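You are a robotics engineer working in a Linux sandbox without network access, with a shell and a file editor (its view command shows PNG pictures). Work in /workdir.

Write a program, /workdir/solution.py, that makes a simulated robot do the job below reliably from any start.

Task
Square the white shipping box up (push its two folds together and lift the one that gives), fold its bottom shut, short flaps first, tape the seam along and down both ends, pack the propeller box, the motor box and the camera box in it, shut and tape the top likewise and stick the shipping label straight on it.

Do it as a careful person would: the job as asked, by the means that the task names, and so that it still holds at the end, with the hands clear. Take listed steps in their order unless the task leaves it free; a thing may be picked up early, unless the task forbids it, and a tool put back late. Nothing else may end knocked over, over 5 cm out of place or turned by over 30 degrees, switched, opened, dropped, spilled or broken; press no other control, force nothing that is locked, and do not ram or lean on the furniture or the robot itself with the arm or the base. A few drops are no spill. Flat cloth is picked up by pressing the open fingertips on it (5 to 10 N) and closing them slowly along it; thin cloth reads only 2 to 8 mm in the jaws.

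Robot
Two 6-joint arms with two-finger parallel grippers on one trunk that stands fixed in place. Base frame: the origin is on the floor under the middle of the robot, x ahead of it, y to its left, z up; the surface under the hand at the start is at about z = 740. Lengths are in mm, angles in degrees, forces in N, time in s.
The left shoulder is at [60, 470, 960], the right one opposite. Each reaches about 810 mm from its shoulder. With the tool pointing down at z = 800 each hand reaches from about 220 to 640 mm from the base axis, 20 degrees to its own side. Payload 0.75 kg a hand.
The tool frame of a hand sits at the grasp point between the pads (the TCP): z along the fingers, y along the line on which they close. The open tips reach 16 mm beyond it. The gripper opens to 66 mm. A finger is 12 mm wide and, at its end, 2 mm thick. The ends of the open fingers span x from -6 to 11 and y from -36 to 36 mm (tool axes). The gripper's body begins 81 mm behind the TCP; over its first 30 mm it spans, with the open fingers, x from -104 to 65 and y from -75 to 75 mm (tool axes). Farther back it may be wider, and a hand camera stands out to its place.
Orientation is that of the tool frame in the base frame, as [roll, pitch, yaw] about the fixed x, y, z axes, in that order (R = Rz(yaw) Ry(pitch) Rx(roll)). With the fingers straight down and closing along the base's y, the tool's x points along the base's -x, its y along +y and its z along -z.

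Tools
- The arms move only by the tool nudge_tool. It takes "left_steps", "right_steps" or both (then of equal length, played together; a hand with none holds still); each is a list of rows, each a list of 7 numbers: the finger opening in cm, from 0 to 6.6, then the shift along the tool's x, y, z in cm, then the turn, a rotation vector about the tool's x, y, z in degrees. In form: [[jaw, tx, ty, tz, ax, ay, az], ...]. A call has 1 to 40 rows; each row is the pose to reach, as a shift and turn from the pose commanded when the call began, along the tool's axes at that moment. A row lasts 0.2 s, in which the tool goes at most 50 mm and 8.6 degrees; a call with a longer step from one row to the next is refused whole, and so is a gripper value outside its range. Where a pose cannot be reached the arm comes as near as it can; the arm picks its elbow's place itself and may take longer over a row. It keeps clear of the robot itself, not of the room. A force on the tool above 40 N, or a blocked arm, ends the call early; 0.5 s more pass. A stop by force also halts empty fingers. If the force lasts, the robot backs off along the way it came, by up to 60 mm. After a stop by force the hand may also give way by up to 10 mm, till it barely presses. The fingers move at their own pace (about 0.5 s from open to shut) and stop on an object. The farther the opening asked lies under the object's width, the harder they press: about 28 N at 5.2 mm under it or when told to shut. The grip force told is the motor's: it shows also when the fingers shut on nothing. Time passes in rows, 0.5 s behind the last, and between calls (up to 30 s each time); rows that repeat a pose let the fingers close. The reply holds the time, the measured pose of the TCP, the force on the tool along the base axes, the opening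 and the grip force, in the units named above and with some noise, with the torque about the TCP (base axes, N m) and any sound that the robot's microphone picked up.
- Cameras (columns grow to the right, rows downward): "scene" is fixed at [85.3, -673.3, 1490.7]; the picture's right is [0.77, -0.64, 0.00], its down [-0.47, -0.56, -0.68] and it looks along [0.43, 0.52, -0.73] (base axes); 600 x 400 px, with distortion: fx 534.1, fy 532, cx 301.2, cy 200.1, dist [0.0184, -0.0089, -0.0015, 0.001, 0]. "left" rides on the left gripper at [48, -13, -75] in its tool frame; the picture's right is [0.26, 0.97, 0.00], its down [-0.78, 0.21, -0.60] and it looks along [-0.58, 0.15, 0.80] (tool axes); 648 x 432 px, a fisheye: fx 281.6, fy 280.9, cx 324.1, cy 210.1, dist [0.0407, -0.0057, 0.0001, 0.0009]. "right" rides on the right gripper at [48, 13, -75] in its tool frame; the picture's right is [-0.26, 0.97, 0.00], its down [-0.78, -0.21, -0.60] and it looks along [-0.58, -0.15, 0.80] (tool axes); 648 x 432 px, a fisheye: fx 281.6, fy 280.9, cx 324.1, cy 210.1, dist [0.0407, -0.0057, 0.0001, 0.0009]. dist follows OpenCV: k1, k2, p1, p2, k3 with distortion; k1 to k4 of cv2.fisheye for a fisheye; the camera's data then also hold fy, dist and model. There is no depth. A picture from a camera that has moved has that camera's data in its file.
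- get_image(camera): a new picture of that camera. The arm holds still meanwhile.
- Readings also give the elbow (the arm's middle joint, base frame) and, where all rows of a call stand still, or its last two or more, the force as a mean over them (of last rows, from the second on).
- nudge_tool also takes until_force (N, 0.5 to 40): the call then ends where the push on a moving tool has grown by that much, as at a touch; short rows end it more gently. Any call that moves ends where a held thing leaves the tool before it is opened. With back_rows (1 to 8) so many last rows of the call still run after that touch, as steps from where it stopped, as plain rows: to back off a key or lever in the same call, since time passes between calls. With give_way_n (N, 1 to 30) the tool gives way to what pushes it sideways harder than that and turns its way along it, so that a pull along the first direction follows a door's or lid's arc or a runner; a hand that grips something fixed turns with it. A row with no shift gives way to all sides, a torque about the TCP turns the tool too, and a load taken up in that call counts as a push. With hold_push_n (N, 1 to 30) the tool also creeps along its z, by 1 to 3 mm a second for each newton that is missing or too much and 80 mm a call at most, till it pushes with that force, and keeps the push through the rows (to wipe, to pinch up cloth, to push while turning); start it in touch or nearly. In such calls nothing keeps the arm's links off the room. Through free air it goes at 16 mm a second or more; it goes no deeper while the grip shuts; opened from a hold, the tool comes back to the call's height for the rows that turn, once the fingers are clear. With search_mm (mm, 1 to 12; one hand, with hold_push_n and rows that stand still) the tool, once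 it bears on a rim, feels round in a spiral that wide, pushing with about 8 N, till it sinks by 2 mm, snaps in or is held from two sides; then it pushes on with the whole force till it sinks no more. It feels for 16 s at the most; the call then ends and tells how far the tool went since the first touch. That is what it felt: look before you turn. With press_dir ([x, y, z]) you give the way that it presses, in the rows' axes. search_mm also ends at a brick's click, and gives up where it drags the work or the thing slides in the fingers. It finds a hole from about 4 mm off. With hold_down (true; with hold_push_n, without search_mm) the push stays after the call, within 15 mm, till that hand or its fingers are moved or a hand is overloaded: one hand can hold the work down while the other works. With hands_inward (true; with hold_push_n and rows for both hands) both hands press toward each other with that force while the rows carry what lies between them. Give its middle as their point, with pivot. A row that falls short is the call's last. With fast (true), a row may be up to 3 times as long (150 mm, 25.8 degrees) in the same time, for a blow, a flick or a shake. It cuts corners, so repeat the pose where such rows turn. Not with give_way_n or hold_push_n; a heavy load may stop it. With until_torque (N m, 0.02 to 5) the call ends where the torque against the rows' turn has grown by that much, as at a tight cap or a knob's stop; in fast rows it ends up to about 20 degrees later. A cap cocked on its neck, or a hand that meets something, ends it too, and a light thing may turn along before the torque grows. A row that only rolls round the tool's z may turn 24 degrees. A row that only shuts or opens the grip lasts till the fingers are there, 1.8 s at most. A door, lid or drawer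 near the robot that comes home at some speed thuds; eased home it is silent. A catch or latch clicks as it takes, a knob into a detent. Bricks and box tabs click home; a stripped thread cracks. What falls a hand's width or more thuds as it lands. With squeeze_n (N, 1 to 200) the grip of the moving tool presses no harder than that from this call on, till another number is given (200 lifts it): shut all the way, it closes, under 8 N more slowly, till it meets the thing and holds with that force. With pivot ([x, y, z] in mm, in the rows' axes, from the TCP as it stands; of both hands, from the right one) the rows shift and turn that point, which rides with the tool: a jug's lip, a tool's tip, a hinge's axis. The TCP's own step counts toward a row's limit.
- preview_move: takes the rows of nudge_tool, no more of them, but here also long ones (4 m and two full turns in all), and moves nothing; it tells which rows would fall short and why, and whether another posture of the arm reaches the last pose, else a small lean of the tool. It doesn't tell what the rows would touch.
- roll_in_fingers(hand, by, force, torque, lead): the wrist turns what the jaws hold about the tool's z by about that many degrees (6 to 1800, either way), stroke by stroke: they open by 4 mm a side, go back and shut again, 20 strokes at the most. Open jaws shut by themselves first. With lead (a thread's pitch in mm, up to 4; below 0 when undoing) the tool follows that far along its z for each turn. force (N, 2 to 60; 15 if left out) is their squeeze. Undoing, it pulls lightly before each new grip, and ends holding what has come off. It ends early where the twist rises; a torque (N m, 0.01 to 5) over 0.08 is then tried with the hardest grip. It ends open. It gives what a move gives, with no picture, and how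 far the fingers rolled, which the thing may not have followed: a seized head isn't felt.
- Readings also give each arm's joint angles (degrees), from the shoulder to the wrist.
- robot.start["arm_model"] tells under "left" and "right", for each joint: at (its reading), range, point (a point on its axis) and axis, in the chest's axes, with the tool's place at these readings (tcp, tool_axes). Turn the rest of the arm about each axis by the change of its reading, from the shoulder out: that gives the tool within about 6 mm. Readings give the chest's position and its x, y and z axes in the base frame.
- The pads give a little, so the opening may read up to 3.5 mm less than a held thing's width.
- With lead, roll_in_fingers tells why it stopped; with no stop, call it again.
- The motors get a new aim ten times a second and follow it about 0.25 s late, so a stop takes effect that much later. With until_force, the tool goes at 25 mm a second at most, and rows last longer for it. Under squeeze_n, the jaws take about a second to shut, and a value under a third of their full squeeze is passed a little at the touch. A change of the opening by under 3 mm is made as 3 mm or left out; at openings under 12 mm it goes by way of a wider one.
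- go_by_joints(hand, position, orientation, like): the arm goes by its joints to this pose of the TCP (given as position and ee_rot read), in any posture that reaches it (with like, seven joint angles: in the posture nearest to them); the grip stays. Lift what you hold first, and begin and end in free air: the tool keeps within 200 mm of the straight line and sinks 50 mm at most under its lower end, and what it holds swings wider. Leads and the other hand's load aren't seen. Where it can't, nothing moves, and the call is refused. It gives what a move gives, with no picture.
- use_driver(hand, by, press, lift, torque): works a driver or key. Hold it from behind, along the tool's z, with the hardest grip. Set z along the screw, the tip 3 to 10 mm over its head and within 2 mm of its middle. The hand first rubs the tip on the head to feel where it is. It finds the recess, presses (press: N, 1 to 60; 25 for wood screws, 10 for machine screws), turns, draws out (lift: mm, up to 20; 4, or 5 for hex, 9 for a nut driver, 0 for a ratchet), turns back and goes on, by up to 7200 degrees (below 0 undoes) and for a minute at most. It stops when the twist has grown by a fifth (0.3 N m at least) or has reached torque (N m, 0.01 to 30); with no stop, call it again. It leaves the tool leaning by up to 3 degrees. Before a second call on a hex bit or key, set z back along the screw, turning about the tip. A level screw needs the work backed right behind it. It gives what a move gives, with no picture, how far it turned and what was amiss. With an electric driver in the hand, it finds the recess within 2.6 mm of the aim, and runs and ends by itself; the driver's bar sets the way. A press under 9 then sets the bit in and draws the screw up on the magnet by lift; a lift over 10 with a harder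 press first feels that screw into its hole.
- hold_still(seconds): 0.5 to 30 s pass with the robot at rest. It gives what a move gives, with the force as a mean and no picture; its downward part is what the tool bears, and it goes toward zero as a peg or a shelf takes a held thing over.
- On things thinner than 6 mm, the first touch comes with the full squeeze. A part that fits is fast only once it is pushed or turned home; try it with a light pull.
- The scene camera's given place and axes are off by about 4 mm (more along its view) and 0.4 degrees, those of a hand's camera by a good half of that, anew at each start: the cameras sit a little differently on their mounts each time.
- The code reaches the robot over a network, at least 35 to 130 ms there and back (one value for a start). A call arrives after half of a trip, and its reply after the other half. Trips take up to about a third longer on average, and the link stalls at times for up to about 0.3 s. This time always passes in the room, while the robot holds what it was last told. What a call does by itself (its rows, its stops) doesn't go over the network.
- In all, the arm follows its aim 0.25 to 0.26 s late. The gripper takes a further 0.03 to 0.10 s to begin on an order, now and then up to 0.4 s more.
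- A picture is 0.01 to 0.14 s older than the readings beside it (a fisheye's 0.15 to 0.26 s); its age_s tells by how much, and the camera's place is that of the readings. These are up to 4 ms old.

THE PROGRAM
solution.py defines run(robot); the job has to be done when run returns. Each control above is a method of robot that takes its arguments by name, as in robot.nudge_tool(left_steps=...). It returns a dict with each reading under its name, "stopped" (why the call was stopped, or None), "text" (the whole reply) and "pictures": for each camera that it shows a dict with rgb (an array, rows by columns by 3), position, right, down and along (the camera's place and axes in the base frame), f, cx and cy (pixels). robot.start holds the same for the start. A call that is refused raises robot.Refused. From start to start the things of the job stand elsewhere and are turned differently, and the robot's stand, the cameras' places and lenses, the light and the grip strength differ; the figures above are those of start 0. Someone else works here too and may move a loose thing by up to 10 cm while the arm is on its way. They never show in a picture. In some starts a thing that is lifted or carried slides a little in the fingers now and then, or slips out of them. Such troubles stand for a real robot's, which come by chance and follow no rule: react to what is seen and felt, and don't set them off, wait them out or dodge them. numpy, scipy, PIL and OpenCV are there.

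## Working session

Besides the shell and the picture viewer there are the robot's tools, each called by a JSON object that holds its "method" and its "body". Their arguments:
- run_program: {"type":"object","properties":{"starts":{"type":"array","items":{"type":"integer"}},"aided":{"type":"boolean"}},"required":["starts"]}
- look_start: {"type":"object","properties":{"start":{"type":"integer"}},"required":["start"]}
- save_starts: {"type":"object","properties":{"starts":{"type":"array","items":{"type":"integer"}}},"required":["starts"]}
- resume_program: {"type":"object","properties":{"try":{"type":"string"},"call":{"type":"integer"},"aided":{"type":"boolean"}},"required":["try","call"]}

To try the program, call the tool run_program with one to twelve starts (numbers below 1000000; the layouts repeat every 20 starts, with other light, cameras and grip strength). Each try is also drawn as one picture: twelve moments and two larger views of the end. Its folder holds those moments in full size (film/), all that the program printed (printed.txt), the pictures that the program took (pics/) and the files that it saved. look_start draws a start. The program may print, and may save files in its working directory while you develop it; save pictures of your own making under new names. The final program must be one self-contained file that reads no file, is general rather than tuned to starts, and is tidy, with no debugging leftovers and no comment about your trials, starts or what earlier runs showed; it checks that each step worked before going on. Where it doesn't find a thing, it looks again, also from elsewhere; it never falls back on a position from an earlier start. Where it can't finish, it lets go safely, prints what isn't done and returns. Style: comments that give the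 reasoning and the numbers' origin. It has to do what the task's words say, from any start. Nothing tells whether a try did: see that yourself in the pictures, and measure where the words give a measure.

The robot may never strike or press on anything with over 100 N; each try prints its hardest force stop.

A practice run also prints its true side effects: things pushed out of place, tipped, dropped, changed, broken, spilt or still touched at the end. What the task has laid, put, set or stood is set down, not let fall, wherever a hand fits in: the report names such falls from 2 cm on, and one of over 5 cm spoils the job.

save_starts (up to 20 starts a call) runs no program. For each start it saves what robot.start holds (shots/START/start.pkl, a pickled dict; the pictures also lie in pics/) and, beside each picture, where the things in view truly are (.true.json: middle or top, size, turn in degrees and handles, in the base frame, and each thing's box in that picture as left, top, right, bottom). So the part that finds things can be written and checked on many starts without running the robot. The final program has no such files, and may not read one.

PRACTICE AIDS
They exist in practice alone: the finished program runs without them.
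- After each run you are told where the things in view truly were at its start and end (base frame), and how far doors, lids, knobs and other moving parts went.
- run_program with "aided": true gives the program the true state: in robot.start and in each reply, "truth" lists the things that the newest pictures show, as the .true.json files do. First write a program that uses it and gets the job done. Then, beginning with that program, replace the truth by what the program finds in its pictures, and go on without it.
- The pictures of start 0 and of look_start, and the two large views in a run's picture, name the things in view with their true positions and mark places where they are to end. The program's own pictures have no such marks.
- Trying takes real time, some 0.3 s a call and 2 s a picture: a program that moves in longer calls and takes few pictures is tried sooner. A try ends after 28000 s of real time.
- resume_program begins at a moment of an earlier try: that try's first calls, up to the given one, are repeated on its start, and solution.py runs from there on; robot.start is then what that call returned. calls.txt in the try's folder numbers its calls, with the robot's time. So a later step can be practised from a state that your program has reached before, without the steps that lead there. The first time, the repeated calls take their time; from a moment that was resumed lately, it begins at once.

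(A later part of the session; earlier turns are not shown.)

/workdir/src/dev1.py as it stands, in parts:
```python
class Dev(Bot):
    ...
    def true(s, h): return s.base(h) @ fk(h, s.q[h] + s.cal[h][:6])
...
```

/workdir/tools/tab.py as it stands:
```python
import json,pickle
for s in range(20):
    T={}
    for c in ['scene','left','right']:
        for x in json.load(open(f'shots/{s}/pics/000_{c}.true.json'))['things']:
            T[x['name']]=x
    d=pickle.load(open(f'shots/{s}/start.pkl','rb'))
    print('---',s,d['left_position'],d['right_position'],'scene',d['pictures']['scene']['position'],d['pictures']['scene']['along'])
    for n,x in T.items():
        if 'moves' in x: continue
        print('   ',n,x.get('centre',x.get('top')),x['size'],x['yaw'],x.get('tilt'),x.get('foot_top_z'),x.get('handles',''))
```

```bash
cd /workdir && cat src/dev0.py src/dev1.py src/cal_known.py src/e3.py; cat tools/last.sh tools/pr.sh tools/mont.py
```

```text
import pickle
class Bot:
    def __init__(s, robot):
        s.r = robot; s.log = []; s.q = {}; s.T = {}; s.last = None
        s.read(robot.start)
        s.cmd = {h: s.T[h].copy() for h in HANDS}
        s.jaw = {h: (6.6 if robot.start[h+'_finger_gap']>60 else 0.0 if robot.start[h+'_grip_force']>3 else robot.start[h+'_finger_gap']/10) for h in HANDS}
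        s.n = 0
    def read(s, r):
        s.last = r
        for h in HANDS:
            s.T[h] = pose(r[h+'_position'], Rotation.from_euler('xyz', r[h+'_ee_rot'], degrees=True).as_matrix())
            s.q[h] = ik(h, s.T[h], np.delete(r[h+'_joint angles'], 2) * MIRROR[h])
    def rows(s, paths, jaws, step, turn, hold):
        prev = dict(s.cmd); out = {h: [] for h in paths}
        for k in range(len(next(iter(paths.values())))):
            n = 1
            for h in paths:
                d, a = gap(prev[h], paths[h][k]); n = max(n, int(np.ceil(max(d/step, a/turn)-1e-6)))
            for h in paths:
                out[h] += [blend(prev[h], paths[h][k], (i+1)/n) for i in range(n)]; prev[h] = paths[h][k]
        for h in out: out[h] += [out[h][-1]]*hold
        return out
    def go(s, left=None, right=None, jaw=None, step=35, turn=7.5, hold=1, **kw):
        paths = {h: (p if isinstance(p, list) else [p]) for h, p in zip(HANDS, (left, right)) if p is not None}
        for h, j in (jaw or {}).items(): s.jaw[h] = j
        P = s.rows(paths, None, step, turn, hold)
        N = len(next(iter(P.values())))
        for i in range(0, N, 40):
            args = {}
            for h in P:
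                args[h+'_steps'] = []
                for T in P[h][i:i+40]:
                    D = inv(s.cmd[h]) @ T
                    args[h+'_steps'].append([float(s.jaw[h]), *map(float, D[:3, 3]/10), *map(float, logr(D[:3, :3]))])
            q0 = dict(s.q)
            r = s.r.nudge_tool(**args, **kw); s.n += 1
            s.read(r)
            for h in P: s.cmd[h] = P[h][i:i+40][-1] if not r['stopped'] else s.T[h].copy()
            s.log.append(dict(kind='move', n=s.n, cmd=dict(s.cmd), T=dict(s.T), q=dict(s.q), q0=q0, hands=list(P), r={k: v for k, v in r.items() if k != 'pictures'}))
            extra = [l for l in r['text'].split('\n') if not l.startswith(('t:', 'left_', 'right_', 'chest', 'left joints', 'right joints', 'stops so far', 'stopped in'))]
            if r['stopped'] or extra: print('call', s.n, 'STOP', (r['stopped'] or '')[:110], extra)
            if r['stopped']: break
        return r
    def look(s, c):
        r = s.r.get_image(camera=c); s.n += 1
        p = r['pictures'][c]
        s.log.append(dict(kind='pic', n=s.n, cam=c, pic={k: v for k, v in p.items() if k != 'rgb'}, truth=r.get('truth'), T=dict(s.T), q=dict(s.q)))
        s.truth = {x['name'].replace('white shipping ', ''): x for x in r.get('truth') or []}
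        return p
    def save(s):
        pickle.dump(s.log, open('log.pkl', 'wb'))
    def say(s, h):
        r = s.last
        print(s.n, 't', r['t'], h, 'p', r[h+'_position'], 'cmd', s.cmd[h][:3, 3].round(1), 'F', r.get(h+'_mean force', r[h+'_force']), 'M', r[h+'_moment'], 'gap', r[h+'_finger_gap'], r[h+'_grip_force'])

MOUNT = {'left': pose([48, -13, -75], axes_zx([-0.58, 0.15, 0.80], [0.26, 0.97, 0])),
         'right': pose([48, 13, -75], axes_zx([-0.58, -0.15, 0.80], [-0.26, 0.97, 0]))}
def down(p, yaw=0, tilt=0):
    return pose(p, rz(yaw) @ ry(180 - tilt))
def aim(h, eye, target, dn):
    z = unit(np.array(target, float) - eye); x = np.cross(dn, z)
    return pose(eye, axes_zx(z, x)) @ inv(MOUNT[h])
def path_ok(h, A, B, q, margin=5):
    n = int(max(np.array(gap(A, B)) / [30, 7])) + 1
    for i in range(n):
        T = blend(A, B, (i+1)/n); q2 = ik(h, T, q)
        if gap(fk(h, q2), T)[0] > 1 or (q2 < Q_MIN+margin).any() or (q2 > Q_MAX-margin).any() or np.abs(q2-q).max() > 25: return False
        q = q2
    return True
class Dev(Bot):
    """Poses given to move() are true ones."""
    def __init__(s, robot, cal):
        super().__init__(robot); s.cal = {h: np.array(cal[h]) for h in HANDS}
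        s.bias = {h: np.zeros(6) for h in HANDS}
        s.goal = {h: s.true(h) for h in HANDS}
    def base(s, h):
        v = s.cal[h]; S = pose(SHOULDER[h]); return S @ pose(v[6:9], rotv(v[9:12])) @ inv(S)
    def true(s, h): return s.base(h) @ fk(h, s.q[h] + s.cal[h][:6])
    def qof(s, h, T, near=None):
        near = s.q[h] if near is None else near
        return ik(h, inv(s.base(h)) @ T, near + s.cal[h][:6]) - s.cal[h][:6]
    def move(s, left=None, right=None, step=35, turn=7, keep=False, **kw):
        paths = {h: (p if isinstance(p, list) else [p]) for h, p in zip(HANDS, (left, right)) if p is not None}
        keepcmd = s.cmd; s.cmd = s.goal; P = s.rows(paths, None, step, turn, 0); s.cmd = keepcmd
        C = {}; warn = None
        for h in P:
            q = s.q[h]; C[h] = []
            if not keep: s.bias[h] = np.zeros(6)
            for T in P[h]:
                q2 = s.qof(h, T, q)
                if (q2 < Q_MIN).any() or (q2 > Q_MAX).any() or np.abs(q2-q).max() > 30 or gap(s.base(h) @ fk(h, q2+s.cal[h][:6]), T)[0] > 1: warn = warn or ('WARN', s.n, h, q.round(), q2.round(), T[:3, 3].round())
                q = q2; C[h].append(fk(h, q + s.bias[h]))
            s.goal[h] = P[h][-1]
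        if warn: print(*warn)
        r = s.go(step=49, turn=8.5, **C, **kw)
        if r['stopped']:
            for h in P: s.goal[h] = s.true(h); s.bias[h] = np.zeros(6)
        return r
    def settle(s, *hands, tol=1.2, n=5):
        for i in range(n):
            bad = [h for h in hands if gap(s.true(h), s.goal[h])[0] > tol or gap(s.true(h), s.goal[h])[1] > 0.7]
            if not bad: break
            for h in bad: s.bias[h] = s.bias[h] + 0.8 * (s.qof(h, s.goal[h]) - s.q[h])
            s.move(**{h: s.goal[h] for h in bad}, keep=True, hold=0)
    def grip(s, h, j, **kw):
        return s.go(**{h: s.cmd[h]}, jaw={h: j}, hold=2, **kw)
    def joints(s, h, T, near):
        q = s.qof(h, T, np.array(near, float)); C = fk(h, q)
        r = s.r.go_by_joints(hand=h, position=C[:3, 3].tolist(), orientation=Rotation.from_matrix(C[:3, :3]).as_euler('xyz', degrees=True).tolist(), like=np.insert(q*MIRROR[h], 2, 0).tolist())
        s.n += 1; s.read(r); s.cmd[h] = C; s.goal[h] = T; s.bias[h] = np.zeros(6)
        print('joints', h, q.round(), s.q[h].round(), r['stopped'])
    def jmove(s, h, T, near, step=30, turn=6, **kw):
        q1 = s.qof(h, T, np.array(near, float)); q0 = s.q[h]
        n = int(np.abs(q1-q0).max()/3)+1
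        while True:
            C = [fk(h, q0+(q1-q0)*k/n) for k in range(n+1)]
            if max(max(np.array(gap(a, c))/[step, turn]) for a, c in zip(C, C[1:])) < 1: break
            n += 2
        r = s.go(**{h: C[1:]}, step=49, turn=8.5, **kw); s.goal[h] = T; s.bias[h] = np.zeros(6)
        if np.abs(q1-s.q[h]).max()>4: print('jmove', s.n, h, q1.round(), s.q[h].round(), r['stopped'])
    def look(s, c):
        p = super().look(c); T = told_pose(p)
        if c != 'scene':
            v = s.cal[c]; T = s.true(c) @ pose(v[12:15], rotv(v[15:18])) @ inv(s.T[c]) @ T
        s.log[-1]['camT'] = T; s.log[-1]['true'] = {h: s.true(h) for h in HANDS}; p['T'] = T
        return p
    def say(s, h, tag=''):
        r = s.last; T = s.true(h)
        print(s.n, tag, 't', r['t'], h, 'p', T[:3, 3].round(1), 'err', (T[:3, 3]-s.goal[h][:3, 3]).round(1), logr(T[:3,:3]@s.goal[h][:3,:3].T).round(1), 'F', r.get(h+'_mean force', r[h+'_force']), 'M', r[h+'_moment'], 'gap', r[h+'_finger_gap'], r[h+'_grip_force'])
    def box(s, tag=''):
        t = s.truth
        b = t.get('box', {})
        print(s.n, tag, 'BOX', b.get('centre'), b.get('yaw'), 'tilt', b.get('tilt'), 'in', t.get('box inside',{}).get('top'), {''.join(w[:2] for w in k.split()[1:3]): v['now'] for k, v in sorted(t.items()) if 'now' in v})
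def tool(p, z, x): return pose(p, axes_zx(z, x))
def tip(p, z, x): return pose(np.asarray(p,float) - 16*unit(z), axes_zx(z, x))
def lean(az, t): return rz(az) @ vec(np.sin(np.radians(t)), 0, -np.cos(np.radians(t)))
def view(h, eye, tgt, dn=-Z, off=-14):
    eye = np.array(eye, float); P = aim(h, eye, tgt, dn)
    return pose(eye, (P @ MOUNT[h])[:3, :3] @ rot(X, off)) @ inv(MOUNT[h])
def gunpose(p, az, phi):
    """roller centre at p, travel azimuth az, the surface below at angle phi in the gun"""
    t = rz(az) @ X
    return pose(p, np.column_stack([-Z, -t, np.cross(Z, t)]) @ rz(-phi))

def gun(b, tag):
    b.look('scene'); g = b.truth.get('blue tape gun')
    if g: print(b.n, tag, g['centre'], g['yaw'], g['tilt'], 'in tool', apply(inv(b.true('right')), g['centre']).round(1), apply(inv(b.true('right')), g['handles'][0]).round(1))
    for k, v in b.truth.items():
        if 'tape' in k and 'gun' not in k: print(v)
def hand_balls(g=66):
    B = [(0, y, -89, 25) for y in range(-60, 61, 30)] + [(-13, 0, -122, 35), (55, 13, -82, 18), (55, -13, -82, 18), (-95, -25, -118, 32), (-95, 25, -118, 32), (-5, 0, -165, 38), (0, 0, -205, 38)]
    for s in (1, -1): B += [(3, s*(g/2+2), 11, 5), (2, s*(g/2+6), -2, 10), (1, s*(g/2+11), -22, 17), (0, s*(g/2+15), -45, 25)]
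    return np.array(B, float)
def balls(h, q, g=66, extra=None):
    T, P, A = chain(h, q); B = hand_balls(g)
    if extra is not None: B = np.vstack([B, extra])
    t = np.linspace(0, 1, 7)[:, None]
    arm = np.vstack([P[1]+t*(P[2]-P[1]), P[2]+t*(P[3]-P[2])])
    return np.vstack([np.column_stack([apply(T, B[:, :3]), B[:, 3]]), np.column_stack([arm, np.full(len(arm), 32)])]), len(B)
KNOWN={10: {'left': [1.48, -0.93, 0.52, -5.41, -1.37, -1.73, -1.31, 2.44, 2.26, 0.38, 0.74, 0.34, -0.36, 0.58, 2.04, 0.23, -0.19, -0.0], 'right': [-0.1, -0.53, 0.58, -0.49, 0.91, 2.24, 5.32, -2.91, -2.2, 0.58, 0.62, -0.04, -0.13, 0.38, 1.26, 0.29, -0.15, 0.0]}, 13: {'left': [-0.83, 0.07, -0.43, 4.2, -1.63, -0.97, -6.58, -4.97, 6.95, 0.69, 0.7, -0.25, -1.99, 1.99, 0.52, -0.04, -0.22, -0.0], 'right': [0.25, 0.57, -0.35, -1.09, -1.91, -0.5, -8.14, -2.83, -2.45, 0.61, 0.27, 0.09, 1.21, 0.53, 0.54, -0.05, 0.01, -0.0]}}
def run(robot):
    b = Dev(robot, KNOWN[10])
    # gripper photos
    R0 = down([350,-100,950], 0)
    b.move(right=R0, jaw={'right':0})
    for yaw in (0, 90):
        b.move(right=down([350,-100,950], yaw)); b.settle('right')
        P = aim('left', vec(350,100,1000), [350,-100,1000], Z); P = pose([350,110,1020], (P @ MOUNT['left'])[:3, :3] @ rot(X, -15)) @ inv(MOUNT['left'])
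        b.move(left=P); b.look('left')
    b.move(left=down([330,150,950]), right=down([383,-460,900]), jaw={'right':6.6})
    zl, zr = lean(-90, 30), lean(90, 30)
    L = lambda y, z: tip([383, y, z], zl, Y)
    Rr = lambda y, z: tip([383, y, z], zr, -Y)
    b.move(left=[L(-55, 860), L(-58, 755)], right=[Rr(-455, 860), Rr(-452, 755)], step=25); b.settle('left','right')
    b.move(left=L(-60, 745), right=Rr(-450, 745), step=5, keep=True); b.settle('left','right'); b.say('left'); b.say('right')
    b.look('scene'); b.look('right'); b.box()
    b.move(left=L(-68, 745), right=Rr(-435, 745), step=3, keep=True); b.say('left'); b.say('right'); b.look('right'); b.box()
    for a in (8, 20, 45, 70, 90, 110):
        r = 140 if a < 30 else 125
        b.move(right=Rr(-290 - r*np.cos(np.radians(a)), 743 + r*np.sin(np.radians(a))), step=8, keep=True); b.say('left'); b.say('right'); b.look('scene'); b.box(a)
    b.move(right=Rr(-340, 900), step=8); b.look('scene'); b.box('rel')
    robot.hold_still(seconds=10); b.look('scene'); b.box('rel10')
    b.save()
#!/bin/bash
# last.sh cols scale [python slice]  -> v/a.png of latest run's pictures
R=$(ls -d /workdir/runs/*_start* | tail -1); F=$(python3 -c "
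import glob,os
f=sorted([x for x in glob.glob('$R/pics/*.png') if not os.path.basename(x).startswith('000')],key=lambda f:int(os.path.basename(f).split('_')[0]))
print(' '.join(${3:-f}))"); python3 /workdir/tools/mont.py /workdir/v/a.png $1 $2 $F
#!/bin/bash
# latest run's print, compact
R=$(ls -d /workdir/runs/*_start* | tail -1); cut -c1-${1:-230} $R/printed.txt
import sys
from PIL import Image, ImageDraw
# usage: mont.py out cols scale file[:x0,y0,x1,y1][@r] ...
out,cols,sc=sys.argv[1],int(sys.argv[2]),float(sys.argv[3])
ims=[]
for a in sys.argv[4:]:
    rot=a.endswith('@r');a=a[:-2] if rot else a
    f,_,c=a.partition(':');im=Image.open(f).convert('RGB')
    if c: im=im.crop(tuple(map(int,c.split(','))))
    if rot: im=im.rotate(180)
    im=im.resize((int(im.width*sc),int(im.height*sc)),Image.LANCZOS)
    ImageDraw.Draw(im).text((3,3),f.split('/')[-1],fill=(255,255,0));ims.append(im)
w=max(i.width for i in ims);h=max(i.height for i in ims)
W=Image.new('RGB',(w*cols,h*((len(ims)+cols-1)//cols)))
for k,i in enumerate(ims): W.paste(i,((k%cols)*w,(k//cols)*h))
W.save(out)
```

View /workdir/start0/pics/000_scene.png

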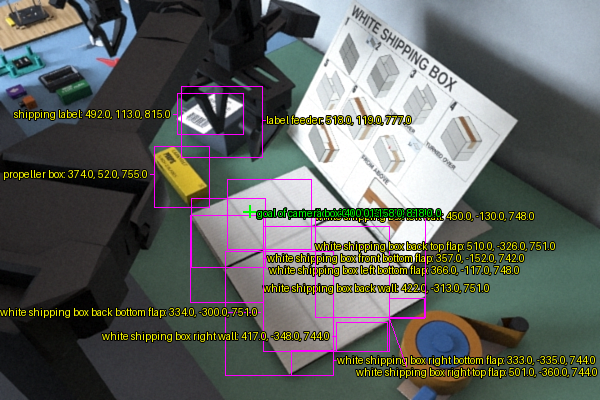

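```bash
cd /workdir && ls v runs; python3 -c "
import json
t=json.load(open('shots/10/pics/000_scene.true.json'))
for x in (t if isinstance(t,list) else t.get('things',t)): print(x)
"; python3 tools/tab.py
```

```text
runs:
002_start1
003_start0
004_start10
004_start13
005_start10
006_start10
007_start10
008_start10
009_start10

v:
a.png
scenes0.png
scenes1.png
{'name': 'white shipping box', 'centre': [383.0, -180.0, 742.0], 'size': [220.0, 101.0, 4.0], 'yaw': -90.0, 'tilt': 0, 'foot_top_z': [740.0, 743.0], 'box': [257, 214, 326, 256]}
{'name': 'propeller box', 'centre': [393.0, 55.0, 755.0], 'size': [140.0, 44.0, 30.0], 'yaw': -88.0, 'tilt': 0, 'foot_top_z': [740.0, 770.0], 'box': [235, 248, 262, 293]}
{'name': 'white shipping box inside', 'top': [338.0, -180.0, 818.0], 'size': [208.0, 138.0], 'yaw': -90.0}
{'name': 'motor box', 'centre': [300.0, 5.0, 760.0], 'size': [52.0, 52.0, 40.0], 'yaw': -86.0, 'tilt': 0, 'foot_top_z': [740.0, 780.0], 'box': [265, 263, 297, 298]}
{'name': 'camera box', 'centre': [284.0, 125.0, 757.0], 'size': [70.0, 48.0, 34.0], 'yaw': -41.0, 'tilt': 0, 'foot_top_z': [740.0, 774.0], 'box': [243, 304, 268, 343]}
{'name': 'shipping label', 'centre': [515.0, 85.0, 815.0], 'size': [76.0, 114.0, 0.0], 'yaw': -90.0, 'tilt': 0, 'foot_top_z': [814.0, 816.0], 'box': [154, 223, 208, 268]}
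{'name': 'white shipping box back wall', 'centre': [383.0, -330.0, 751.0], 'moves': 'turns', 'axis': [-1.0, 0.0, 0.0], 'pivot': [383.0, -440.0, 749.0], 'now': 178.0, 'shut_open': [90.0, 0.0], 'box': [293, 148, 371, 215]}
{'name': 'white shipping box back bottom flap', 'centre': [294.0, -330.0, 751.0], 'handles': [[264.0, -366.0, 751.0]], 'moves': 'turns', 'axis': [0.0, -1.0, 0.0], 'pivot': [332.0, -330.0, 751.0], 'now': 0.0, 'shut_open': [90.0, 0.0], 'box': [326, 164, 393, 228]}
{'name': 'white shipping box back top flap', 'centre': [472.0, -330.0, 751.0], 'handles': [[502.0, -330.0, 751.0]], 'moves': 'turns', 'axis': [0.0, 1.0, 0.0], 'pivot': [434.0, -330.0, 751.0], 'now': 0.0, 'shut_open': [90.0, 0.0], 'box': [287, 138, 338, 196]}
{'name': 'white shipping box left wall', 'centre': [383.0, -145.0, 748.0], 'moves': 'turns', 'axis': [-1.0, 0.0, 0.0], 'pivot': [383.0, -220.0, 749.0], 'now': 2.0, 'shut_open': [90.0, 0.0], 'box': [258, 197, 324, 254]}
{'name': 'white shipping box front bottom flap', 'centre': [294.0, -180.0, 742.0], 'handles': [[264.0, -144.0, 742.0]], 'moves': 'turns', 'axis': [0.0, 1.0, 0.0], 'pivot': [332.0, -180.0, 742.0], 'now': 0.0, 'shut_open': [90.0, 0.0], 'box': [291, 213, 364, 272]}
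{'name': 'white shipping box front top flap', 'centre': [472.0, -180.0, 742.0], 'handles': [[502.0, -180.0, 742.0]], 'moves': 'turns', 'axis': [0.0, -1.0, 0.0], 'pivot': [434.0, -180.0, 742.0], 'now': 0.0, 'shut_open': [90.0, 0.0]}
{'name': 'white shipping box left bottom flap', 'centre': [298.0, -145.0, 748.0], 'handles': [[268.0, -169.0, 749.0]], 'moves': 'turns', 'axis': [0.0, -1.0, 0.03], 'pivot': [336.0, -145.0, 748.0], 'now': 0.0, 'shut_open': [90.0, 0.0], 'box': [289, 215, 349, 269]}
{'name': 'white shipping box left top flap', 'centre': [468.0, -145.0, 748.0], 'handles': [[498.0, -145.0, 748.0]], 'moves': 'turns', 'axis': [0.0, 1.0, -0.03], 'pivot': [430.0, -145.0, 748.0], 'now': 0.0, 'shut_open': [90.0, 0.0], 'box': [250, 190, 285, 235]}
{'name': 'blue tape gun', 'centre': [419.0, -566.0, 769.0], 'size': [307.0, 125.0, 58.0], 'yaw': 10.0, 'tilt': 0, 'foot_top_z': [740.0, 798.0], 'handles': [[330.0, -599.0, 769.0]], 'box': [333, 99, 421, 139]}
{'name': 'label feeder', 'centre': [541.0, 85.0, 777.0], 'size': [120.0, 118.0, 75.0], 'yaw': -90.0, 'tilt': 0, 'foot_top_z': [740.0, 815.0], 'box': [140, 212, 210, 285]}
--- 0 [331.6, 124.4, 1038.4] [335.5, -249.7, 1073.4] scene [  85.3 -673.3 1490.7] [ 0.4344  0.5238 -0.7328]
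    white shipping box [444.0, -165.0, 742.0] [220.0, 101.0, 4.0] -98.0 0 [740.0, 743.0] 
    propeller box [374.0, 52.0, 755.0] [140.0, 44.0, 30.0] -94.0 0 [740.0, 770.0] 
    white shipping box inside [400.0, -158.0, 818.0] [208.0, 138.0] -98.0 None None 
    motor box [264.0, 161.0, 760.0] [52.0, 52.0, 40.0] 46.0 0 [740.0, 780.0] 
    camera box [236.0, -9.0, 757.0] [70.0, 48.0, 34.0] -100.0 0 [740.0, 774.0] 
    shipping label [492.0, 113.0, 815.0] [76.0, 114.0, 0.0] -78.0 0 [814.0, 816.0] 
    label feeder [518.0, 119.0, 777.0] [120.0, 118.0, 75.0] -78.0 0 [740.0, 815.0] 
--- 1 [331.2, 125.9, 1042.5] [352.4, -225.7, 1073.9] scene [ 149.4 -714.2 1585.5] [ 0.3074  0.5203 -0.7967]
    white shipping box [346.0, -149.0, 742.0] [220.0, 101.0, 4.0] -60.0 0 [740.0, 743.0] 
    propeller box [339.0, 127.0, 755.0] [140.0, 44.0, 30.0] -83.0 0 [740.0, 770.0] 
    white shipping box inside [307.0, -171.0, 818.0] [208.0, 138.0] -60.0 None None 
    motor box [257.0, 23.0, 760.0] [52.0, 52.0, 40.0] 11.0 0 [740.0, 780.0] 
    camera box [233.0, 169.0, 757.0] [70.0, 48.0, 34.0] -111.0 0 [740.0, 774.0] 
    shipping label [504.0, 105.0, 815.0] [76.0, 114.0, 0.0] -96.0 0 [814.0, 816.0] 
    label feeder [530.0, 102.0, 777.0] [120.0, 118.0, 75.0] -96.0 0 [740.0, 815.0] 
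    blue tape gun [388.0, -489.0, 769.0] [307.0, 125.0, 58.0] 13.0 0 [740.0, 798.0] [[301.0, -527.0, 769.0]]
--- 2 [374.7, 185.5, 1013.1] [404.6, -196.9, 984.3] scene [  -2.1  -22.  1705.1] [ 0.3326 -0.0359 -0.9424]
    white shipping box [327.0, -126.0, 742.0] [220.0, 101.0, 4.0] -94.0 0 [740.0, 743.0] 
    propeller box [381.0, 82.0, 755.0] [140.0, 44.0, 30.0] -83.0 0 [740.0, 770.0] 
    white shipping box inside [283.0, -123.0, 818.0] [208.0, 138.0] -94.0 None None 
    motor box [258.0, 96.0, 760.0] [52.0, 52.0, 40.0] -87.0 0 [740.0, 780.0] 
    camera box [317.0, 213.0, 757.0] [70.0, 48.0, 34.0] -154.0 0 [740.0, 774.0] 
    shipping label [489.0, 138.0, 815.0] [76.0, 114.0, 0.0] -85.0 0 [814.0, 816.0] 
    leaflet [611.0, -175.0, 873.0] [420.0, 193.0, 265.0] -95.0 0 [740.0, 1005.0] 
    label feeder [515.0, 140.0, 777.0] [120.0, 118.0, 75.0] -85.0 0 [740.0, 815.0] 
--- 3 [325.7, 138.5, 1044.2] [405.0, -197.5, 994.8] scene [ 135.2  692.4 1340.3] [ 0.2703 -0.7474 -0.6069]
    white shipping box [305.0, -140.0, 742.0] [220.0, 101.0, 4.0] -87.0 0 [740.0, 743.0] 
    propeller box [365.0, 80.0, 755.0] [140.0, 44.0, 30.0] -74.0 0 [740.0, 770.0] 
    white shipping box inside [261.0, -143.0, 818.0] [208.0, 138.0] -87.0 None None 
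    motor box [236.0, 114.0, 760.0] [52.0, 52.0, 40.0] 98.0 0 [740.0, 780.0] 
    camera box [264.0, 275.0, 757.0] [70.0, 48.0, 34.0] 118.0 0 [740.0, 774.0] 
    shipping label [487.0, 36.0, 815.0] [76.0, 114.0, 0.0] -115.0 0 [814.0, 816.0] 
    label feeder [511.0, 25.0, 777.0] [120.0, 118.0, 75.0] -115.0 0 [740.0, 815.0] 
    leaflet [723.0, -142.0, 873.0] [420.0, 193.0, 265.0] -87.0 0 [740.0, 1005.0] 
--- 4 [352.3, 36.4, 989.1] [403.3, -333.4, 995.9] scene [  141.1 -1079.3  1642.9] [ 0.2631  0.6883 -0.676 ]
    white shipping box [436.0, -221.0, 742.0] [220.0, 101.0, 4.0] -79.0 0 [740.0, 743.0] 
    propeller box [444.0, -9.0, 755.0] [140.0, 44.0, 30.0] -91.0 0 [740.0, 770.0] 
    white shipping box inside [392.0, -229.0, 818.0] [208.0, 138.0] -79.0 None None 
    motor box [323.0, -36.0, 760.0] [52.0, 52.0, 40.0] -28.0 0 [740.0, 780.0] 
    camera box [382.0, 144.0, 757.0] [70.0, 48.0, 34.0] -2.0 0 [740.0, 774.0] 
    shipping label [527.0, 34.0, 815.0] [76.0, 114.0, 0.0] -80.0 0 [814.0, 816.0] 
    label feeder [553.0, 38.0, 777.0] [120.0, 118.0, 75.0] -80.0 0 [740.0, 815.0] 
--- 5 [338.6, 286.9, 1063.5] [354.4, -18.5, 1026.8] scene [-276.3  516.7 1377.2] [ 0.6491 -0.5325 -0.5432]
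    white shipping box [354.0, -49.0, 742.0] [220.0, 101.0, 4.0] -104.0 0 [740.0, 743.0] 
    propeller box [299.0, 381.0, 755.0] [140.0, 44.0, 30.0] 26.0 0 [740.0, 770.0] 
    white shipping box inside [311.0, -38.0, 818.0] [208.0, 138.0] -104.0 None None 
    motor box [392.0, 268.0, 760.0] [52.0, 52.0, 40.0] -111.0 0 [740.0, 780.0] 
    camera box [293.0, 171.0, 757.0] [70.0, 48.0, 34.0] -177.0 0 [740.0, 774.0] 
    shipping label [509.0, 235.0, 815.0] [76.0, 114.0, 0.0] -55.0 0 [814.0, 816.0] 
    label feeder [530.0, 250.0, 777.0] [120.0, 118.0, 75.0] -55.0 0 [740.0, 815.0] 
    leaflet [640.0, -97.0, 873.0] [420.0, 193.0, 265.0] -77.0 0 [740.0, 1005.0] 
--- 6 [343.9, 85.7, 1005.0] [439.3, -328.8, 1046.6] scene [ -81.1  332.4 1473.6] [ 0.4349 -0.5572 -0.7074]
    white shipping box [333.0, -180.0, 742.0] [220.0, 101.0, 4.0] -90.0 0 [740.0, 743.0] 
    propeller box [343.0, 55.0, 755.0] [140.0, 44.0, 30.0] -88.0 0 [740.0, 770.0] 
    white shipping box inside [288.0, -180.0, 818.0] [208.0, 138.0] -90.0 None None 
    motor box [505.0, -34.0, 760.0] [52.0, 52.0, 40.0] -49.0 0 [740.0, 780.0] 
    camera box [242.0, 68.0, 757.0] [70.0, 48.0, 34.0] -156.0 0 [740.0, 774.0] 
    shipping label [465.0, 85.0, 815.0] [76.0, 114.0, 0.0] -90.0 0 [814.0, 816.0] 
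    label feeder [491.0, 85.0, 777.0] [120.0, 118.0, 75.0] -90.0 0 [740.0, 815.0] 
    blue tape gun [369.0, -566.0, 769.0] [307.0, 125.0, 58.0] 10.0 0 [740.0, 798.0] [[280.0, -599.0, 769.0]]
    leaflet [724.0, -245.0, 873.0] [420.0, 193.0, 265.0] -90.0 0 [740.0, 1005.0] 
--- 7 [326.3, 137.5, 1002.9] [263.3, -121.3, 1073.9] scene [ 332.6  664.4 1339.5] [ 0.1289 -0.7959 -0.5916]
    white shipping box [454.0, -161.0, 742.0] [220.0, 101.0, 4.0] -95.0 0 [740.0, 743.0] 
    propeller box [427.0, 211.0, 755.0] [140.0, 44.0, 30.0] 77.0 0 [740.0, 770.0] 
    white shipping box inside [410.0, -158.0, 818.0] [208.0, 138.0] -95.0 None None 
    motor box [344.0, 76.0, 760.0] [52.0, 52.0, 40.0] 71.0 0 [740.0, 780.0] 
    camera box [475.0, 31.0, 757.0] [70.0, 48.0, 34.0] 91.0 0 [740.0, 774.0] 
    shipping label [573.0, 65.0, 815.0] [76.0, 114.0, 0.0] -77.0 0 [814.0, 816.0] 
    label feeder [599.0, 71.0, 777.0] [120.0, 118.0, 75.0] -77.0 0 [740.0, 815.0] 
    green clip-in battery [430.0, 447.0, 754.0] [30.0, 70.0, 28.0] -90.0 0 [740.0, 768.0] 
    nose camera [331.0, 480.0, 750.0] [24.0, 33.0, 21.0] -90.0 0 [740.0, 761.0] 
--- 8 [338.7, 100.9, 983.8] [369.9, -195.4, 980.2] scene [-133.5 -861.4 2182. ] [ 0.3772  0.4474 -0.8109]
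    propeller box [348.0, 80.0, 755.0] [140.0, 44.0, 30.0] 86.0 0 [740.0, 770.0] 
    motor box [265.0, -60.0, 760.0] [52.0, 52.0, 40.0] -88.0 0 [740.0, 780.0] 
    camera box [428.0, 229.0, 757.0] [70.0, 48.0, 34.0] 127.0 0 [740.0, 774.0] 
    shipping label [558.0, 184.0, 815.0] [76.0, 114.0, 0.0] -55.0 0 [814.0, 816.0] 
    label feeder [580.0, 199.0, 777.0] [120.0, 118.0, 75.0] -55.0 0 [740.0, 815.0] 
    blue tape gun [417.0, -511.0, 769.0] [307.0, 125.0, 58.0] 21.0 0 [740.0, 798.0] [[336.0, -562.0, 769.0]]
    leaflet [772.0, -201.0, 873.0] [420.0, 193.0, 265.0] -94.0 0 [740.0, 1005.0] 
--- 9 [343.4, 85.3, 1011.4] [322.8, -145.1, 1036.6] scene [-106.8  850.3 2098.2] [ 0.292  -0.5674 -0.7699]
    white shipping box [366.0, -142.0, 742.0] [220.0, 101.0, 4.0] -84.0 0 [740.0, 743.0] 
    propeller box [367.0, 82.0, 755.0] [140.0, 44.0, 30.0] 20.0 0 [740.0, 770.0] 
    white shipping box inside [321.0, -147.0, 818.0] [208.0, 138.0] -84.0 None None 
    motor box [561.0, 10.0, 760.0] [52.0, 52.0, 40.0] -155.0 0 [740.0, 780.0] 
    camera box [345.0, 231.0, 757.0] [70.0, 48.0, 34.0] 178.0 0 [740.0, 774.0] 
    shipping label [559.0, 162.0, 815.0] [76.0, 114.0, 0.0] -102.0 0 [814.0, 816.0] 
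    label feeder [584.0, 156.0, 777.0] [120.0, 118.0, 75.0] -102.0 0 [740.0, 815.0] 
--- 10 [280.1, 75.9, 1063.0] [379.1, -263.1, 988.8] scene [-112.8  498.5 1820.9] [ 0.3759 -0.5183 -0.7681]
    white shipping box [383.0, -180.0, 742.0] [220.0, 101.0, 4.0] -90.0 0 [740.0, 743.0] 
    propeller box [393.0, 55.0, 755.0] [140.0, 44.0, 30.0] -88.0 0 [740.0, 770.0] 
    white shipping box inside [338.0, -180.0, 818.0] [208.0, 138.0] -90.0 None None 
    motor box [300.0, 5.0, 760.0] [52.0, 52.0, 40.0] -86.0 0 [740.0, 780.0] 
    camera box [284.0, 125.0, 757.0] [70.0, 48.0, 34.0] -41.0 0 [740.0, 774.0] 
    shipping label [515.0, 85.0, 815.0] [76.0, 114.0, 0.0] -90.0 0 [814.0, 816.0] 
    blue tape gun [419.0, -566.0, 769.0] [307.0, 125.0, 58.0] 10.0 0 [740.0, 798.0] [[330.0, -599.0, 769.0]]
    label feeder [541.0, 85.0, 777.0] [120.0, 118.0, 75.0] -90.0 0 [740.0, 815.0] 
--- 11 [373.4, 189.4, 1002.8] [343.7, -86.2, 1007.6] scene [  81.3  415.6 1585.6] [ 0.3396 -0.4987 -0.7975]
    white shipping box [384.0, -74.0, 742.0] [220.0, 101.0, 4.0] -92.0 0 [740.0, 743.0] 
    propeller box [470.0, 111.0, 755.0] [140.0, 44.0, 30.0] -1.0 0 [740.0, 770.0] 
    white shipping box inside [340.0, -72.0, 818.0] [208.0, 138.0] -92.0 None None 
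    motor box [461.0, 289.0, 760.0] [52.0, 52.0, 40.0] -112.0 0 [740.0, 780.0] 
    camera box [367.0, 239.0, 757.0] [70.0, 48.0, 34.0] 75.0 0 [740.0, 774.0] 
    shipping label [556.0, 244.0, 815.0] [76.0, 114.0, 0.0] -102.0 0 [814.0, 816.0] 
    label feeder [582.0, 239.0, 777.0] [120.0, 118.0, 75.0] -102.0 0 [740.0, 815.0] 
    green clip-in battery [430.0, 547.0, 754.0] [30.0, 70.0, 28.0] -90.0 0 [740.0, 768.0] 
--- 12 [336.8, 110.1, 1042.4] [350.6, -227.9, 1057.0] scene [ 268.  -731.7 1560.9] [ 0.1912  0.5745 -0.7958]
    white shipping box [426.0, -163.0, 742.0] [220.0, 101.0, 4.0] -102.0 0 [740.0, 743.0] 
    propeller box [340.0, 55.0, 755.0] [140.0, 44.0, 30.0] -86.0 0 [740.0, 770.0] 
    white shipping box inside [382.0, -153.0, 818.0] [208.0, 138.0] -102.0 None None 
    motor box [247.0, -7.0, 760.0] [52.0, 52.0, 40.0] 165.0 0 [740.0, 780.0] 
    camera box [247.0, 118.0, 757.0] [70.0, 48.0, 34.0] -103.0 0 [740.0, 774.0] 
    shipping label [432.0, 171.0, 815.0] [76.0, 114.0, 0.0] -105.0 0 [814.0, 816.0] 
    label feeder [458.0, 164.0, 777.0] [120.0, 118.0, 75.0] -105.0 0 [740.0, 815.0] 
--- 13 [280.9, 72.5, 1052.2] [392.0, -251.2, 994.1] scene [ 292.8 -819.  1415.5] [ 0.1795  0.6925 -0.6988]
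    white shipping box [433.0, -180.0, 742.0] [220.0, 101.0, 4.0] -90.0 0 [740.0, 743.0] 
    propeller box [443.0, 55.0, 755.0] [140.0, 44.0, 30.0] -88.0 0 [740.0, 770.0] 
    white shipping box inside [388.0, -180.0, 818.0] [208.0, 138.0] -90.0 None None 
    motor box [368.0, 25.0, 760.0] [52.0, 52.0, 40.0] -44.0 0 [740.0, 780.0] 
    camera box [364.0, 189.0, 757.0] [70.0, 48.0, 34.0] 174.0 0 [740.0, 774.0] 
    shipping label [565.0, 85.0, 815.0] [76.0, 114.0, 0.0] -90.0 0 [814.0, 816.0] 
--- 14 [334.6, 116.2, 1016.5] [392.5, -143.3, 975.2] scene [-355.7  904.2 1946.4] [ 0.4619 -0.5827 -0.6686]
    propeller box [443.0, 187.0, 755.0] [140.0, 44.0, 30.0] -87.0 0 [740.0, 770.0] 
    white shipping box inside [388.0, -123.0, 818.0] [208.0, 138.0] -109.0 None None 
    motor box [370.0, 142.0, 760.0] [52.0, 52.0, 40.0] -103.0 0 [740.0, 780.0] 
    camera box [352.0, 235.0, 757.0] [70.0, 48.0, 34.0] -54.0 0 [740.0, 774.0] 
    shipping label [584.0, 156.0, 815.0] [76.0, 114.0, 0.0] -101.0 0 [814.0, 816.0] 
    label feeder [609.0, 151.0, 777.0] [120.0, 118.0, 75.0] -101.0 0 [740.0, 815.0] 
    leaflet [759.0, -183.0, 873.0] [420.0, 193.0, 265.0] -91.0 0 [740.0, 1005.0] 
    blue tape gun [481.0, -514.0, 769.0] [307.0, 125.0, 58.0] -4.0 0 [740.0, 798.0] [[387.0, -524.0, 769.0]]
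--- 15 [270.1, 106.8, 1073.8] [371.0, -193.4, 1018.6] scene [ 165.6 -611.6 1581.2] [ 0.2758  0.4961 -0.8233]
    white shipping box [363.0, -177.0, 742.0] [220.0, 101.0, 4.0] -84.0 0 [740.0, 743.0] 
    propeller box [348.0, 50.0, 755.0] [140.0, 44.0, 30.0] -148.0 0 [740.0, 770.0] 
    white shipping box inside [318.0, -181.0, 818.0] [208.0, 138.0] -84.0 None None 
    motor box [378.0, 251.0, 760.0] [52.0, 52.0, 40.0] 81.0 0 [740.0, 780.0] 
    camera box [276.0, 218.0, 757.0] [70.0, 48.0, 34.0] 157.0 0 [740.0, 774.0] 
    shipping label [519.0, 150.0, 815.0] [76.0, 114.0, 0.0] -69.0 0 [814.0, 816.0] 
--- 16 [328.0, 134.3, 1061.8] [371.2, -192.8, 1015.0] scene [ 144.9 -865.8 1433.5] [ 0.1972  0.7405 -0.6425]
    white shipping box [268.0, -135.0, 742.0] [220.0, 101.0, 4.0] -85.0 0 [740.0, 743.0] 
    propeller box [319.0, 203.0, 755.0] [140.0, 44.0, 30.0] 20.0 0 [740.0, 770.0] 
    white shipping box inside [224.0, -139.0, 818.0] [208.0, 138.0] -85.0 None None 
    motor box [366.0, 47.0, 760.0] [52.0, 52.0, 40.0] -63.0 0 [740.0, 780.0] 
    camera box [246.0, 84.0, 757.0] [70.0, 48.0, 34.0] -117.0 0 [740.0, 774.0] 
    shipping label [539.0, 61.0, 815.0] [76.0, 114.0, 0.0] -104.0 0 [814.0, 816.0] 
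--- 17 [377.2, 179.9, 973.9] [385.0, -163.2, 972.1] scene [  49.5  586.9 1868.5] [ 0.2732 -0.5025 -0.8202]
    white shipping box [424.0, -123.0, 742.0] [220.0, 101.0, 4.0] -94.0 0 [740.0, 743.0] 
    propeller box [468.0, 99.0, 755.0] [140.0, 44.0, 30.0] -77.0 0 [740.0, 770.0] 
    white shipping box inside [379.0, -120.0, 818.0] [208.0, 138.0] -94.0 None None 
    motor box [343.0, 87.0, 760.0] [52.0, 52.0, 40.0] 97.0 0 [740.0, 780.0] 
    camera box [447.0, 239.0, 757.0] [70.0, 48.0, 34.0] 53.0 0 [740.0, 774.0] 
    shipping label [559.0, 136.0, 815.0] [76.0, 114.0, 0.0] -85.0 0 [814.0, 816.0] 
    label feeder [585.0, 138.0, 777.0] [120.0, 118.0, 75.0] -85.0 0 [740.0, 815.0] 
    green clip-in battery [430.0, 497.0, 754.0] [30.0, 70.0, 28.0] -90.0 0 [740.0, 768.0] 
--- 18 [351.3, 44.6, 1009.0] [400.2, -291.1, 1032.6] scene [-206.1  831.5 2039.8] [ 0.3237 -0.6037 -0.7286]
    white shipping box [329.0, -228.0, 742.0] [220.0, 101.0, 4.0] -108.0 0 [740.0, 743.0] 
    propeller box [343.0, -44.0, 755.0] [140.0, 44.0, 30.0] 21.0 0 [740.0, 770.0] 
    white shipping box inside [287.0, -214.0, 818.0] [208.0, 138.0] -108.0 None None 
    motor box [221.0, -29.0, 760.0] [52.0, 52.0, 40.0] 99.0 0 [740.0, 780.0] 
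    camera box [371.0, 141.0, 757.0] [70.0, 48.0, 34.0] 17.0 0 [740.0, 774.0] 
    shipping label [495.0, 66.0, 815.0] [76.0, 114.0, 0.0] -55.0 0 [814.0, 816.0] 
    label feeder [516.0, 81.0, 777.0] [120.0, 118.0, 75.0] -55.0 0 [740.0, 815.0] 
    leaflet [666.0, -277.0, 873.0] [420.0, 193.0, 265.0] -104.0 0 [740.0, 1005.0] 
--- 19 [346.4, 72.5, 1016.9] [421.8, -296.2, 974.3] scene [-115.7  233.9 1384.7] [ 0.6379 -0.446  -0.6278]
    white shipping box [488.0, -228.0, 742.0] [220.0, 101.0, 4.0] -82.0 0 [740.0, 743.0] 
    propeller box [526.0, 59.0, 755.0] [140.0, 44.0, 30.0] 62.0 0 [740.0, 770.0] 
    white shipping box inside [444.0, -234.0, 818.0] [208.0, 138.0] -82.0 None None 
    motor box [366.0, -2.0, 760.0] [52.0, 52.0, 40.0] -138.0 0 [740.0, 780.0] 
    camera box [384.0, 172.0, 757.0] [70.0, 48.0, 34.0] 84.0 0 [740.0, 774.0] 
    shipping label [635.0, 107.0, 815.0] [76.0, 114.0, 0.0] -82.0 0 [814.0, 816.0] 
    blue tape gun [529.0, -589.0, 769.0] [307.0, 125.0, 58.0] 28.0 0 [740.0, 798.0] [[455.0, -648.0, 769.0]]
    label feeder [661.0, 111.0, 777.0] [120.0, 118.0, 75.0] -82.0 0 [740.0, 815.0] 
```

```bash
cd /workdir && python3 tools/mont.py v/a.png 1 3.2 shots/0/pics/000_scene.png:280,0,530,250; ls shots/0/pics; tail -30 runs/006_start10/printed.txt | cut -c1-250; ls runs/006_start10 runs/006_start10/film
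```

```text
000_left.json
000_left.png
000_left.true.json
000_right.json
000_right.png
000_right.true.json
000_scene.json
000_scene.png
000_scene.true.json
23  t 33.3 left p [382.6 -55.1 758.1] err [-0.4  4.9 -0.7] [ 0.6  0.2 -0.5] F [-9.7, 15.3, 4.4] M [-0.2, -0.17, 0.09] gap 65.9 0.1
23  t 33.3 right p [ 382.9 -448.3  756.6] err [-0.1 -5.3 -2.3] [-0.1  0.4 -0.8] F [5.4, -5.2, 1.5] M [0.1, 0.18, 0.24] gap 65.9 0.0
24  BOX None None tilt None in [339.0, -175.0, 819.0] {'babo': 0.0, 'bato': 0.0, 'bawa': 178.0, 'frbo': 0.0, 'lebo': 0.0, 'leto': 0.0, 'lewa': 2.0, 'ribo': -0.0, 'rito': -0.0, 'riwa': 2.0}
call 25 STOP None ['stops so far: 1']
25  t 34.8 left p [384.7 -53.2 758. ] err [ 1.7  6.8 -0.9] [ 0.8  0.2 -0.4] F [-8.0, 16.2, 5.4] M [-0.19, -0.11, 0.03] gap 65.9 0.1
25  t 34.8 right p [ 381.1 -445.9  767. ] err [-1.9 -9.3 -9.3] [-0.5  1.  -1. ] F [8.0, -8.0, -7.1] M [-0.26, -0.17, 0.0] gap 65.9 0.1
26 8 BOX None None tilt None in [339.0, -171.0, 822.0] {'bato': 0.0, 'bawa': 178.0, 'frbo': 0.0, 'frto': 0.0, 'lebo': 0.0, 'leto': 0.0, 'lewa': 2.0, 'ribo': -0.0, 'rito': -0.0, 'riwa': 2.0}
call 27 STOP None ['stops so far: 1']
27  t 36.5 left p [387.2 -51.8 758. ] err [ 4.2  8.2 -0.9] [ 0.8  0.2 -0.2] F [-5.9, 16.5, 7.1] M [-0.2, 0.01, 0.01] gap 65.9 0.1
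27  t 36.5 right p [ 382.4 -442.4  796. ] err [ -0.6 -12.9  -8.7] [-0.8  0.8 -1. ] F [8.1, -11.8, -6.7] M [-0.25, -0.2, 0.05] gap 65.9 0.1
28 20 BOX None None tilt None in [339.0, -163.0, 830.0] {'bato': 0.0, 'bawa': 178.0, 'frbo': 0.0, 'frto': 0.0, 'lebo': 0.0, 'leto': 0.0, 'lewa': 2.0, 'ribo': -0.0, 'rito': -0.0, 'riwa': 2.0}
call 29 STOP None ['stops so far: 1']
29  t 39.1 left p [391.5 -48.4 757.8] err [ 8.5 11.6 -1. ] [1.  0.2 0.1] F [-3.7, 17.7, 9.3] M [-0.24, 0.04, -0.09] gap 65.9 0.2
29  t 39.1 right p [ 385.6 -410.8  842.8] err [  2.6 -24.4  -2.5] [-2.1 -0.5 -0.9] F [-2.5, -25.5, 10.1] M [-0.22, 0.33, 0.64] gap 65.9 0.1
30 45 BOX [385.0, -169.0, 743.0] -90.0 tilt 1 in [341.0, -169.0, 820.0] {'babo': 0.0, 'bato': 0.0, 'bawa': 142.3, 'frto': 0.2, 'lebo': 0.0, 'leto': 0.0, 'lewa': 37.8, 'ribo': -0.0, 'rito': -0.0, 'riwa': 37.8}
call 31 STOP stopped in row 5 (right hand): the force on the tool passed its limit at 42 N (the readings are from after the stop); the commanded pose is now the measured one ['stops so far: 2, the hardest at 42 N', 'stopped in row 5 (right hand): the
31  t 40.7 left p [391.4 -47.9 757.6] err [ 8.4 12.1 -1.2] [1.2 0.5 0.1] F [-3.8, 6.6, 2.0] M [-0.21, -0.08, 0.14] gap 65.9 0.1
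31  t 40.7 right p [ 388.6 -396.   864.2] err [0. 0. 0.] [0. 0. 0.] F [-0.4, -2.4, 3.3] M [0.08, 0.15, 0.09] gap 65.9 0.1
32 70 BOX [385.0, -169.0, 744.0] -90.0 tilt 1 in [341.0, -169.0, 821.0] {'babo': 0.0, 'bato': 0.0, 'bawa': 133.8, 'frto': 0.2, 'lebo': 0.0, 'leto': 0.0, 'lewa': 46.2, 'ribo': -0.0, 'rito': -0.0, 'riwa': 46.2}
call 33 STOP stopped in row 8 (right hand): the force on the tool passed its limit at 44 N (the readings are from after the stop); the commanded pose is now the measured one ['stops so far: 3, the hardest at 44 N', 'stopped in row 8 (right hand): the
33  t 42.9 left p [392.3 -46.1 757.7] err [ 9.3 13.9 -1.1] [ 1.3  0.3 -0.2] F [1.9, -1.1, 3.3] M [0.09, 0.23, -0.18] gap 65.9 0.0
33  t 42.9 right p [ 393.7 -372.2  882.2] err [0. 0. 0.] [0. 0. 0.] F [-1.9, 0.1, 2.1] M [0.01, -0.04, -0.08] gap 65.9 0.1
34 90 BOX [385.0, -167.0, 743.0] -91.0 tilt 1 in [341.0, -168.0, 821.0] {'bato': 0.0, 'bawa': 122.1, 'frbo': 0.2, 'frto': 0.2, 'lebo': 0.0, 'leto': 0.0, 'lewa': 57.9, 'ribo': -0.0, 'rito': -0.0, 'riwa': 57.9}
call 35 STOP stopped in row 7 (right hand): the force on the tool passed its limit at 48 N (the readings are from after the stop); the commanded pose is now the measured one ['stops so far: 4, the hardest at 48 N', 'stopped in row 7 (right hand): the
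35  t 44.9 left p [393.2 -45.5 757.5] err [10.2 14.5 -1.3] [ 1.3  0.4 -0.3] F [3.1, -3.3, 2.3] M [0.14, 0.25, -0.16] gap 65.9 0.1
35  t 44.9 right p [ 400.6 -349.3  895.9] err [0. 0. 0.] [0. 0. 0.] F [4.4, -0.7, 1.9] M [0.1, 0.18, 0.06] gap 65.9 0.1
36 110 BOX [386.0, -167.0, 744.0] -90.0 tilt 1 in [342.0, -167.0, 821.0] {'bato': 0.0, 'bawa': 112.1, 'frbo': 0.2, 'frto': 0.2, 'lebo': 0.0, 'leto': 0.0, 'lewa': 67.9, 'ribo': -0.0, 'rito': -0.0, 'riwa': 67.9}
call 37 STOP None ['stops so far: 4, the hardest at 48 N']
38 rel BOX [384.0, -169.0, 742.0] -92.0 tilt 0 in [339.0, -167.0, 818.0] {'babo': -0.0, 'bato': -0.0, 'bawa': 159.4, 'frbo': 0.2, 'frto': 0.3, 'lebo': 0.0, 'leto': 0.0, 'lewa': 20.6, 'ribo': -0.0, 'riwa': 20.6}
39 rel10 BOX [384.0, -169.0, 742.0] -92.0 tilt 0 in [339.0, -167.0, 818.0] {'babo': -0.0, 'bato': -0.0, 'bawa': 159.4, 'frbo': 0.2, 'frto': 0.3, 'lebo': 0.0, 'leto': 0.0, 'lewa': 20.6, 'rito': -0.0, 'riwa': 20.6}
runs/006_start10:
calls.txt
film
film.png
log.pkl
pics
printed.txt
solution.py

runs/006_start10/film:
00_0s.png
01_8s.png
02_23s.png
03_29s.png
04_31s.png
05_37s.png
06_39s.png
07_43s.png
08_45s.png
09_47s.png
10_57s.png
11_57s.png
```

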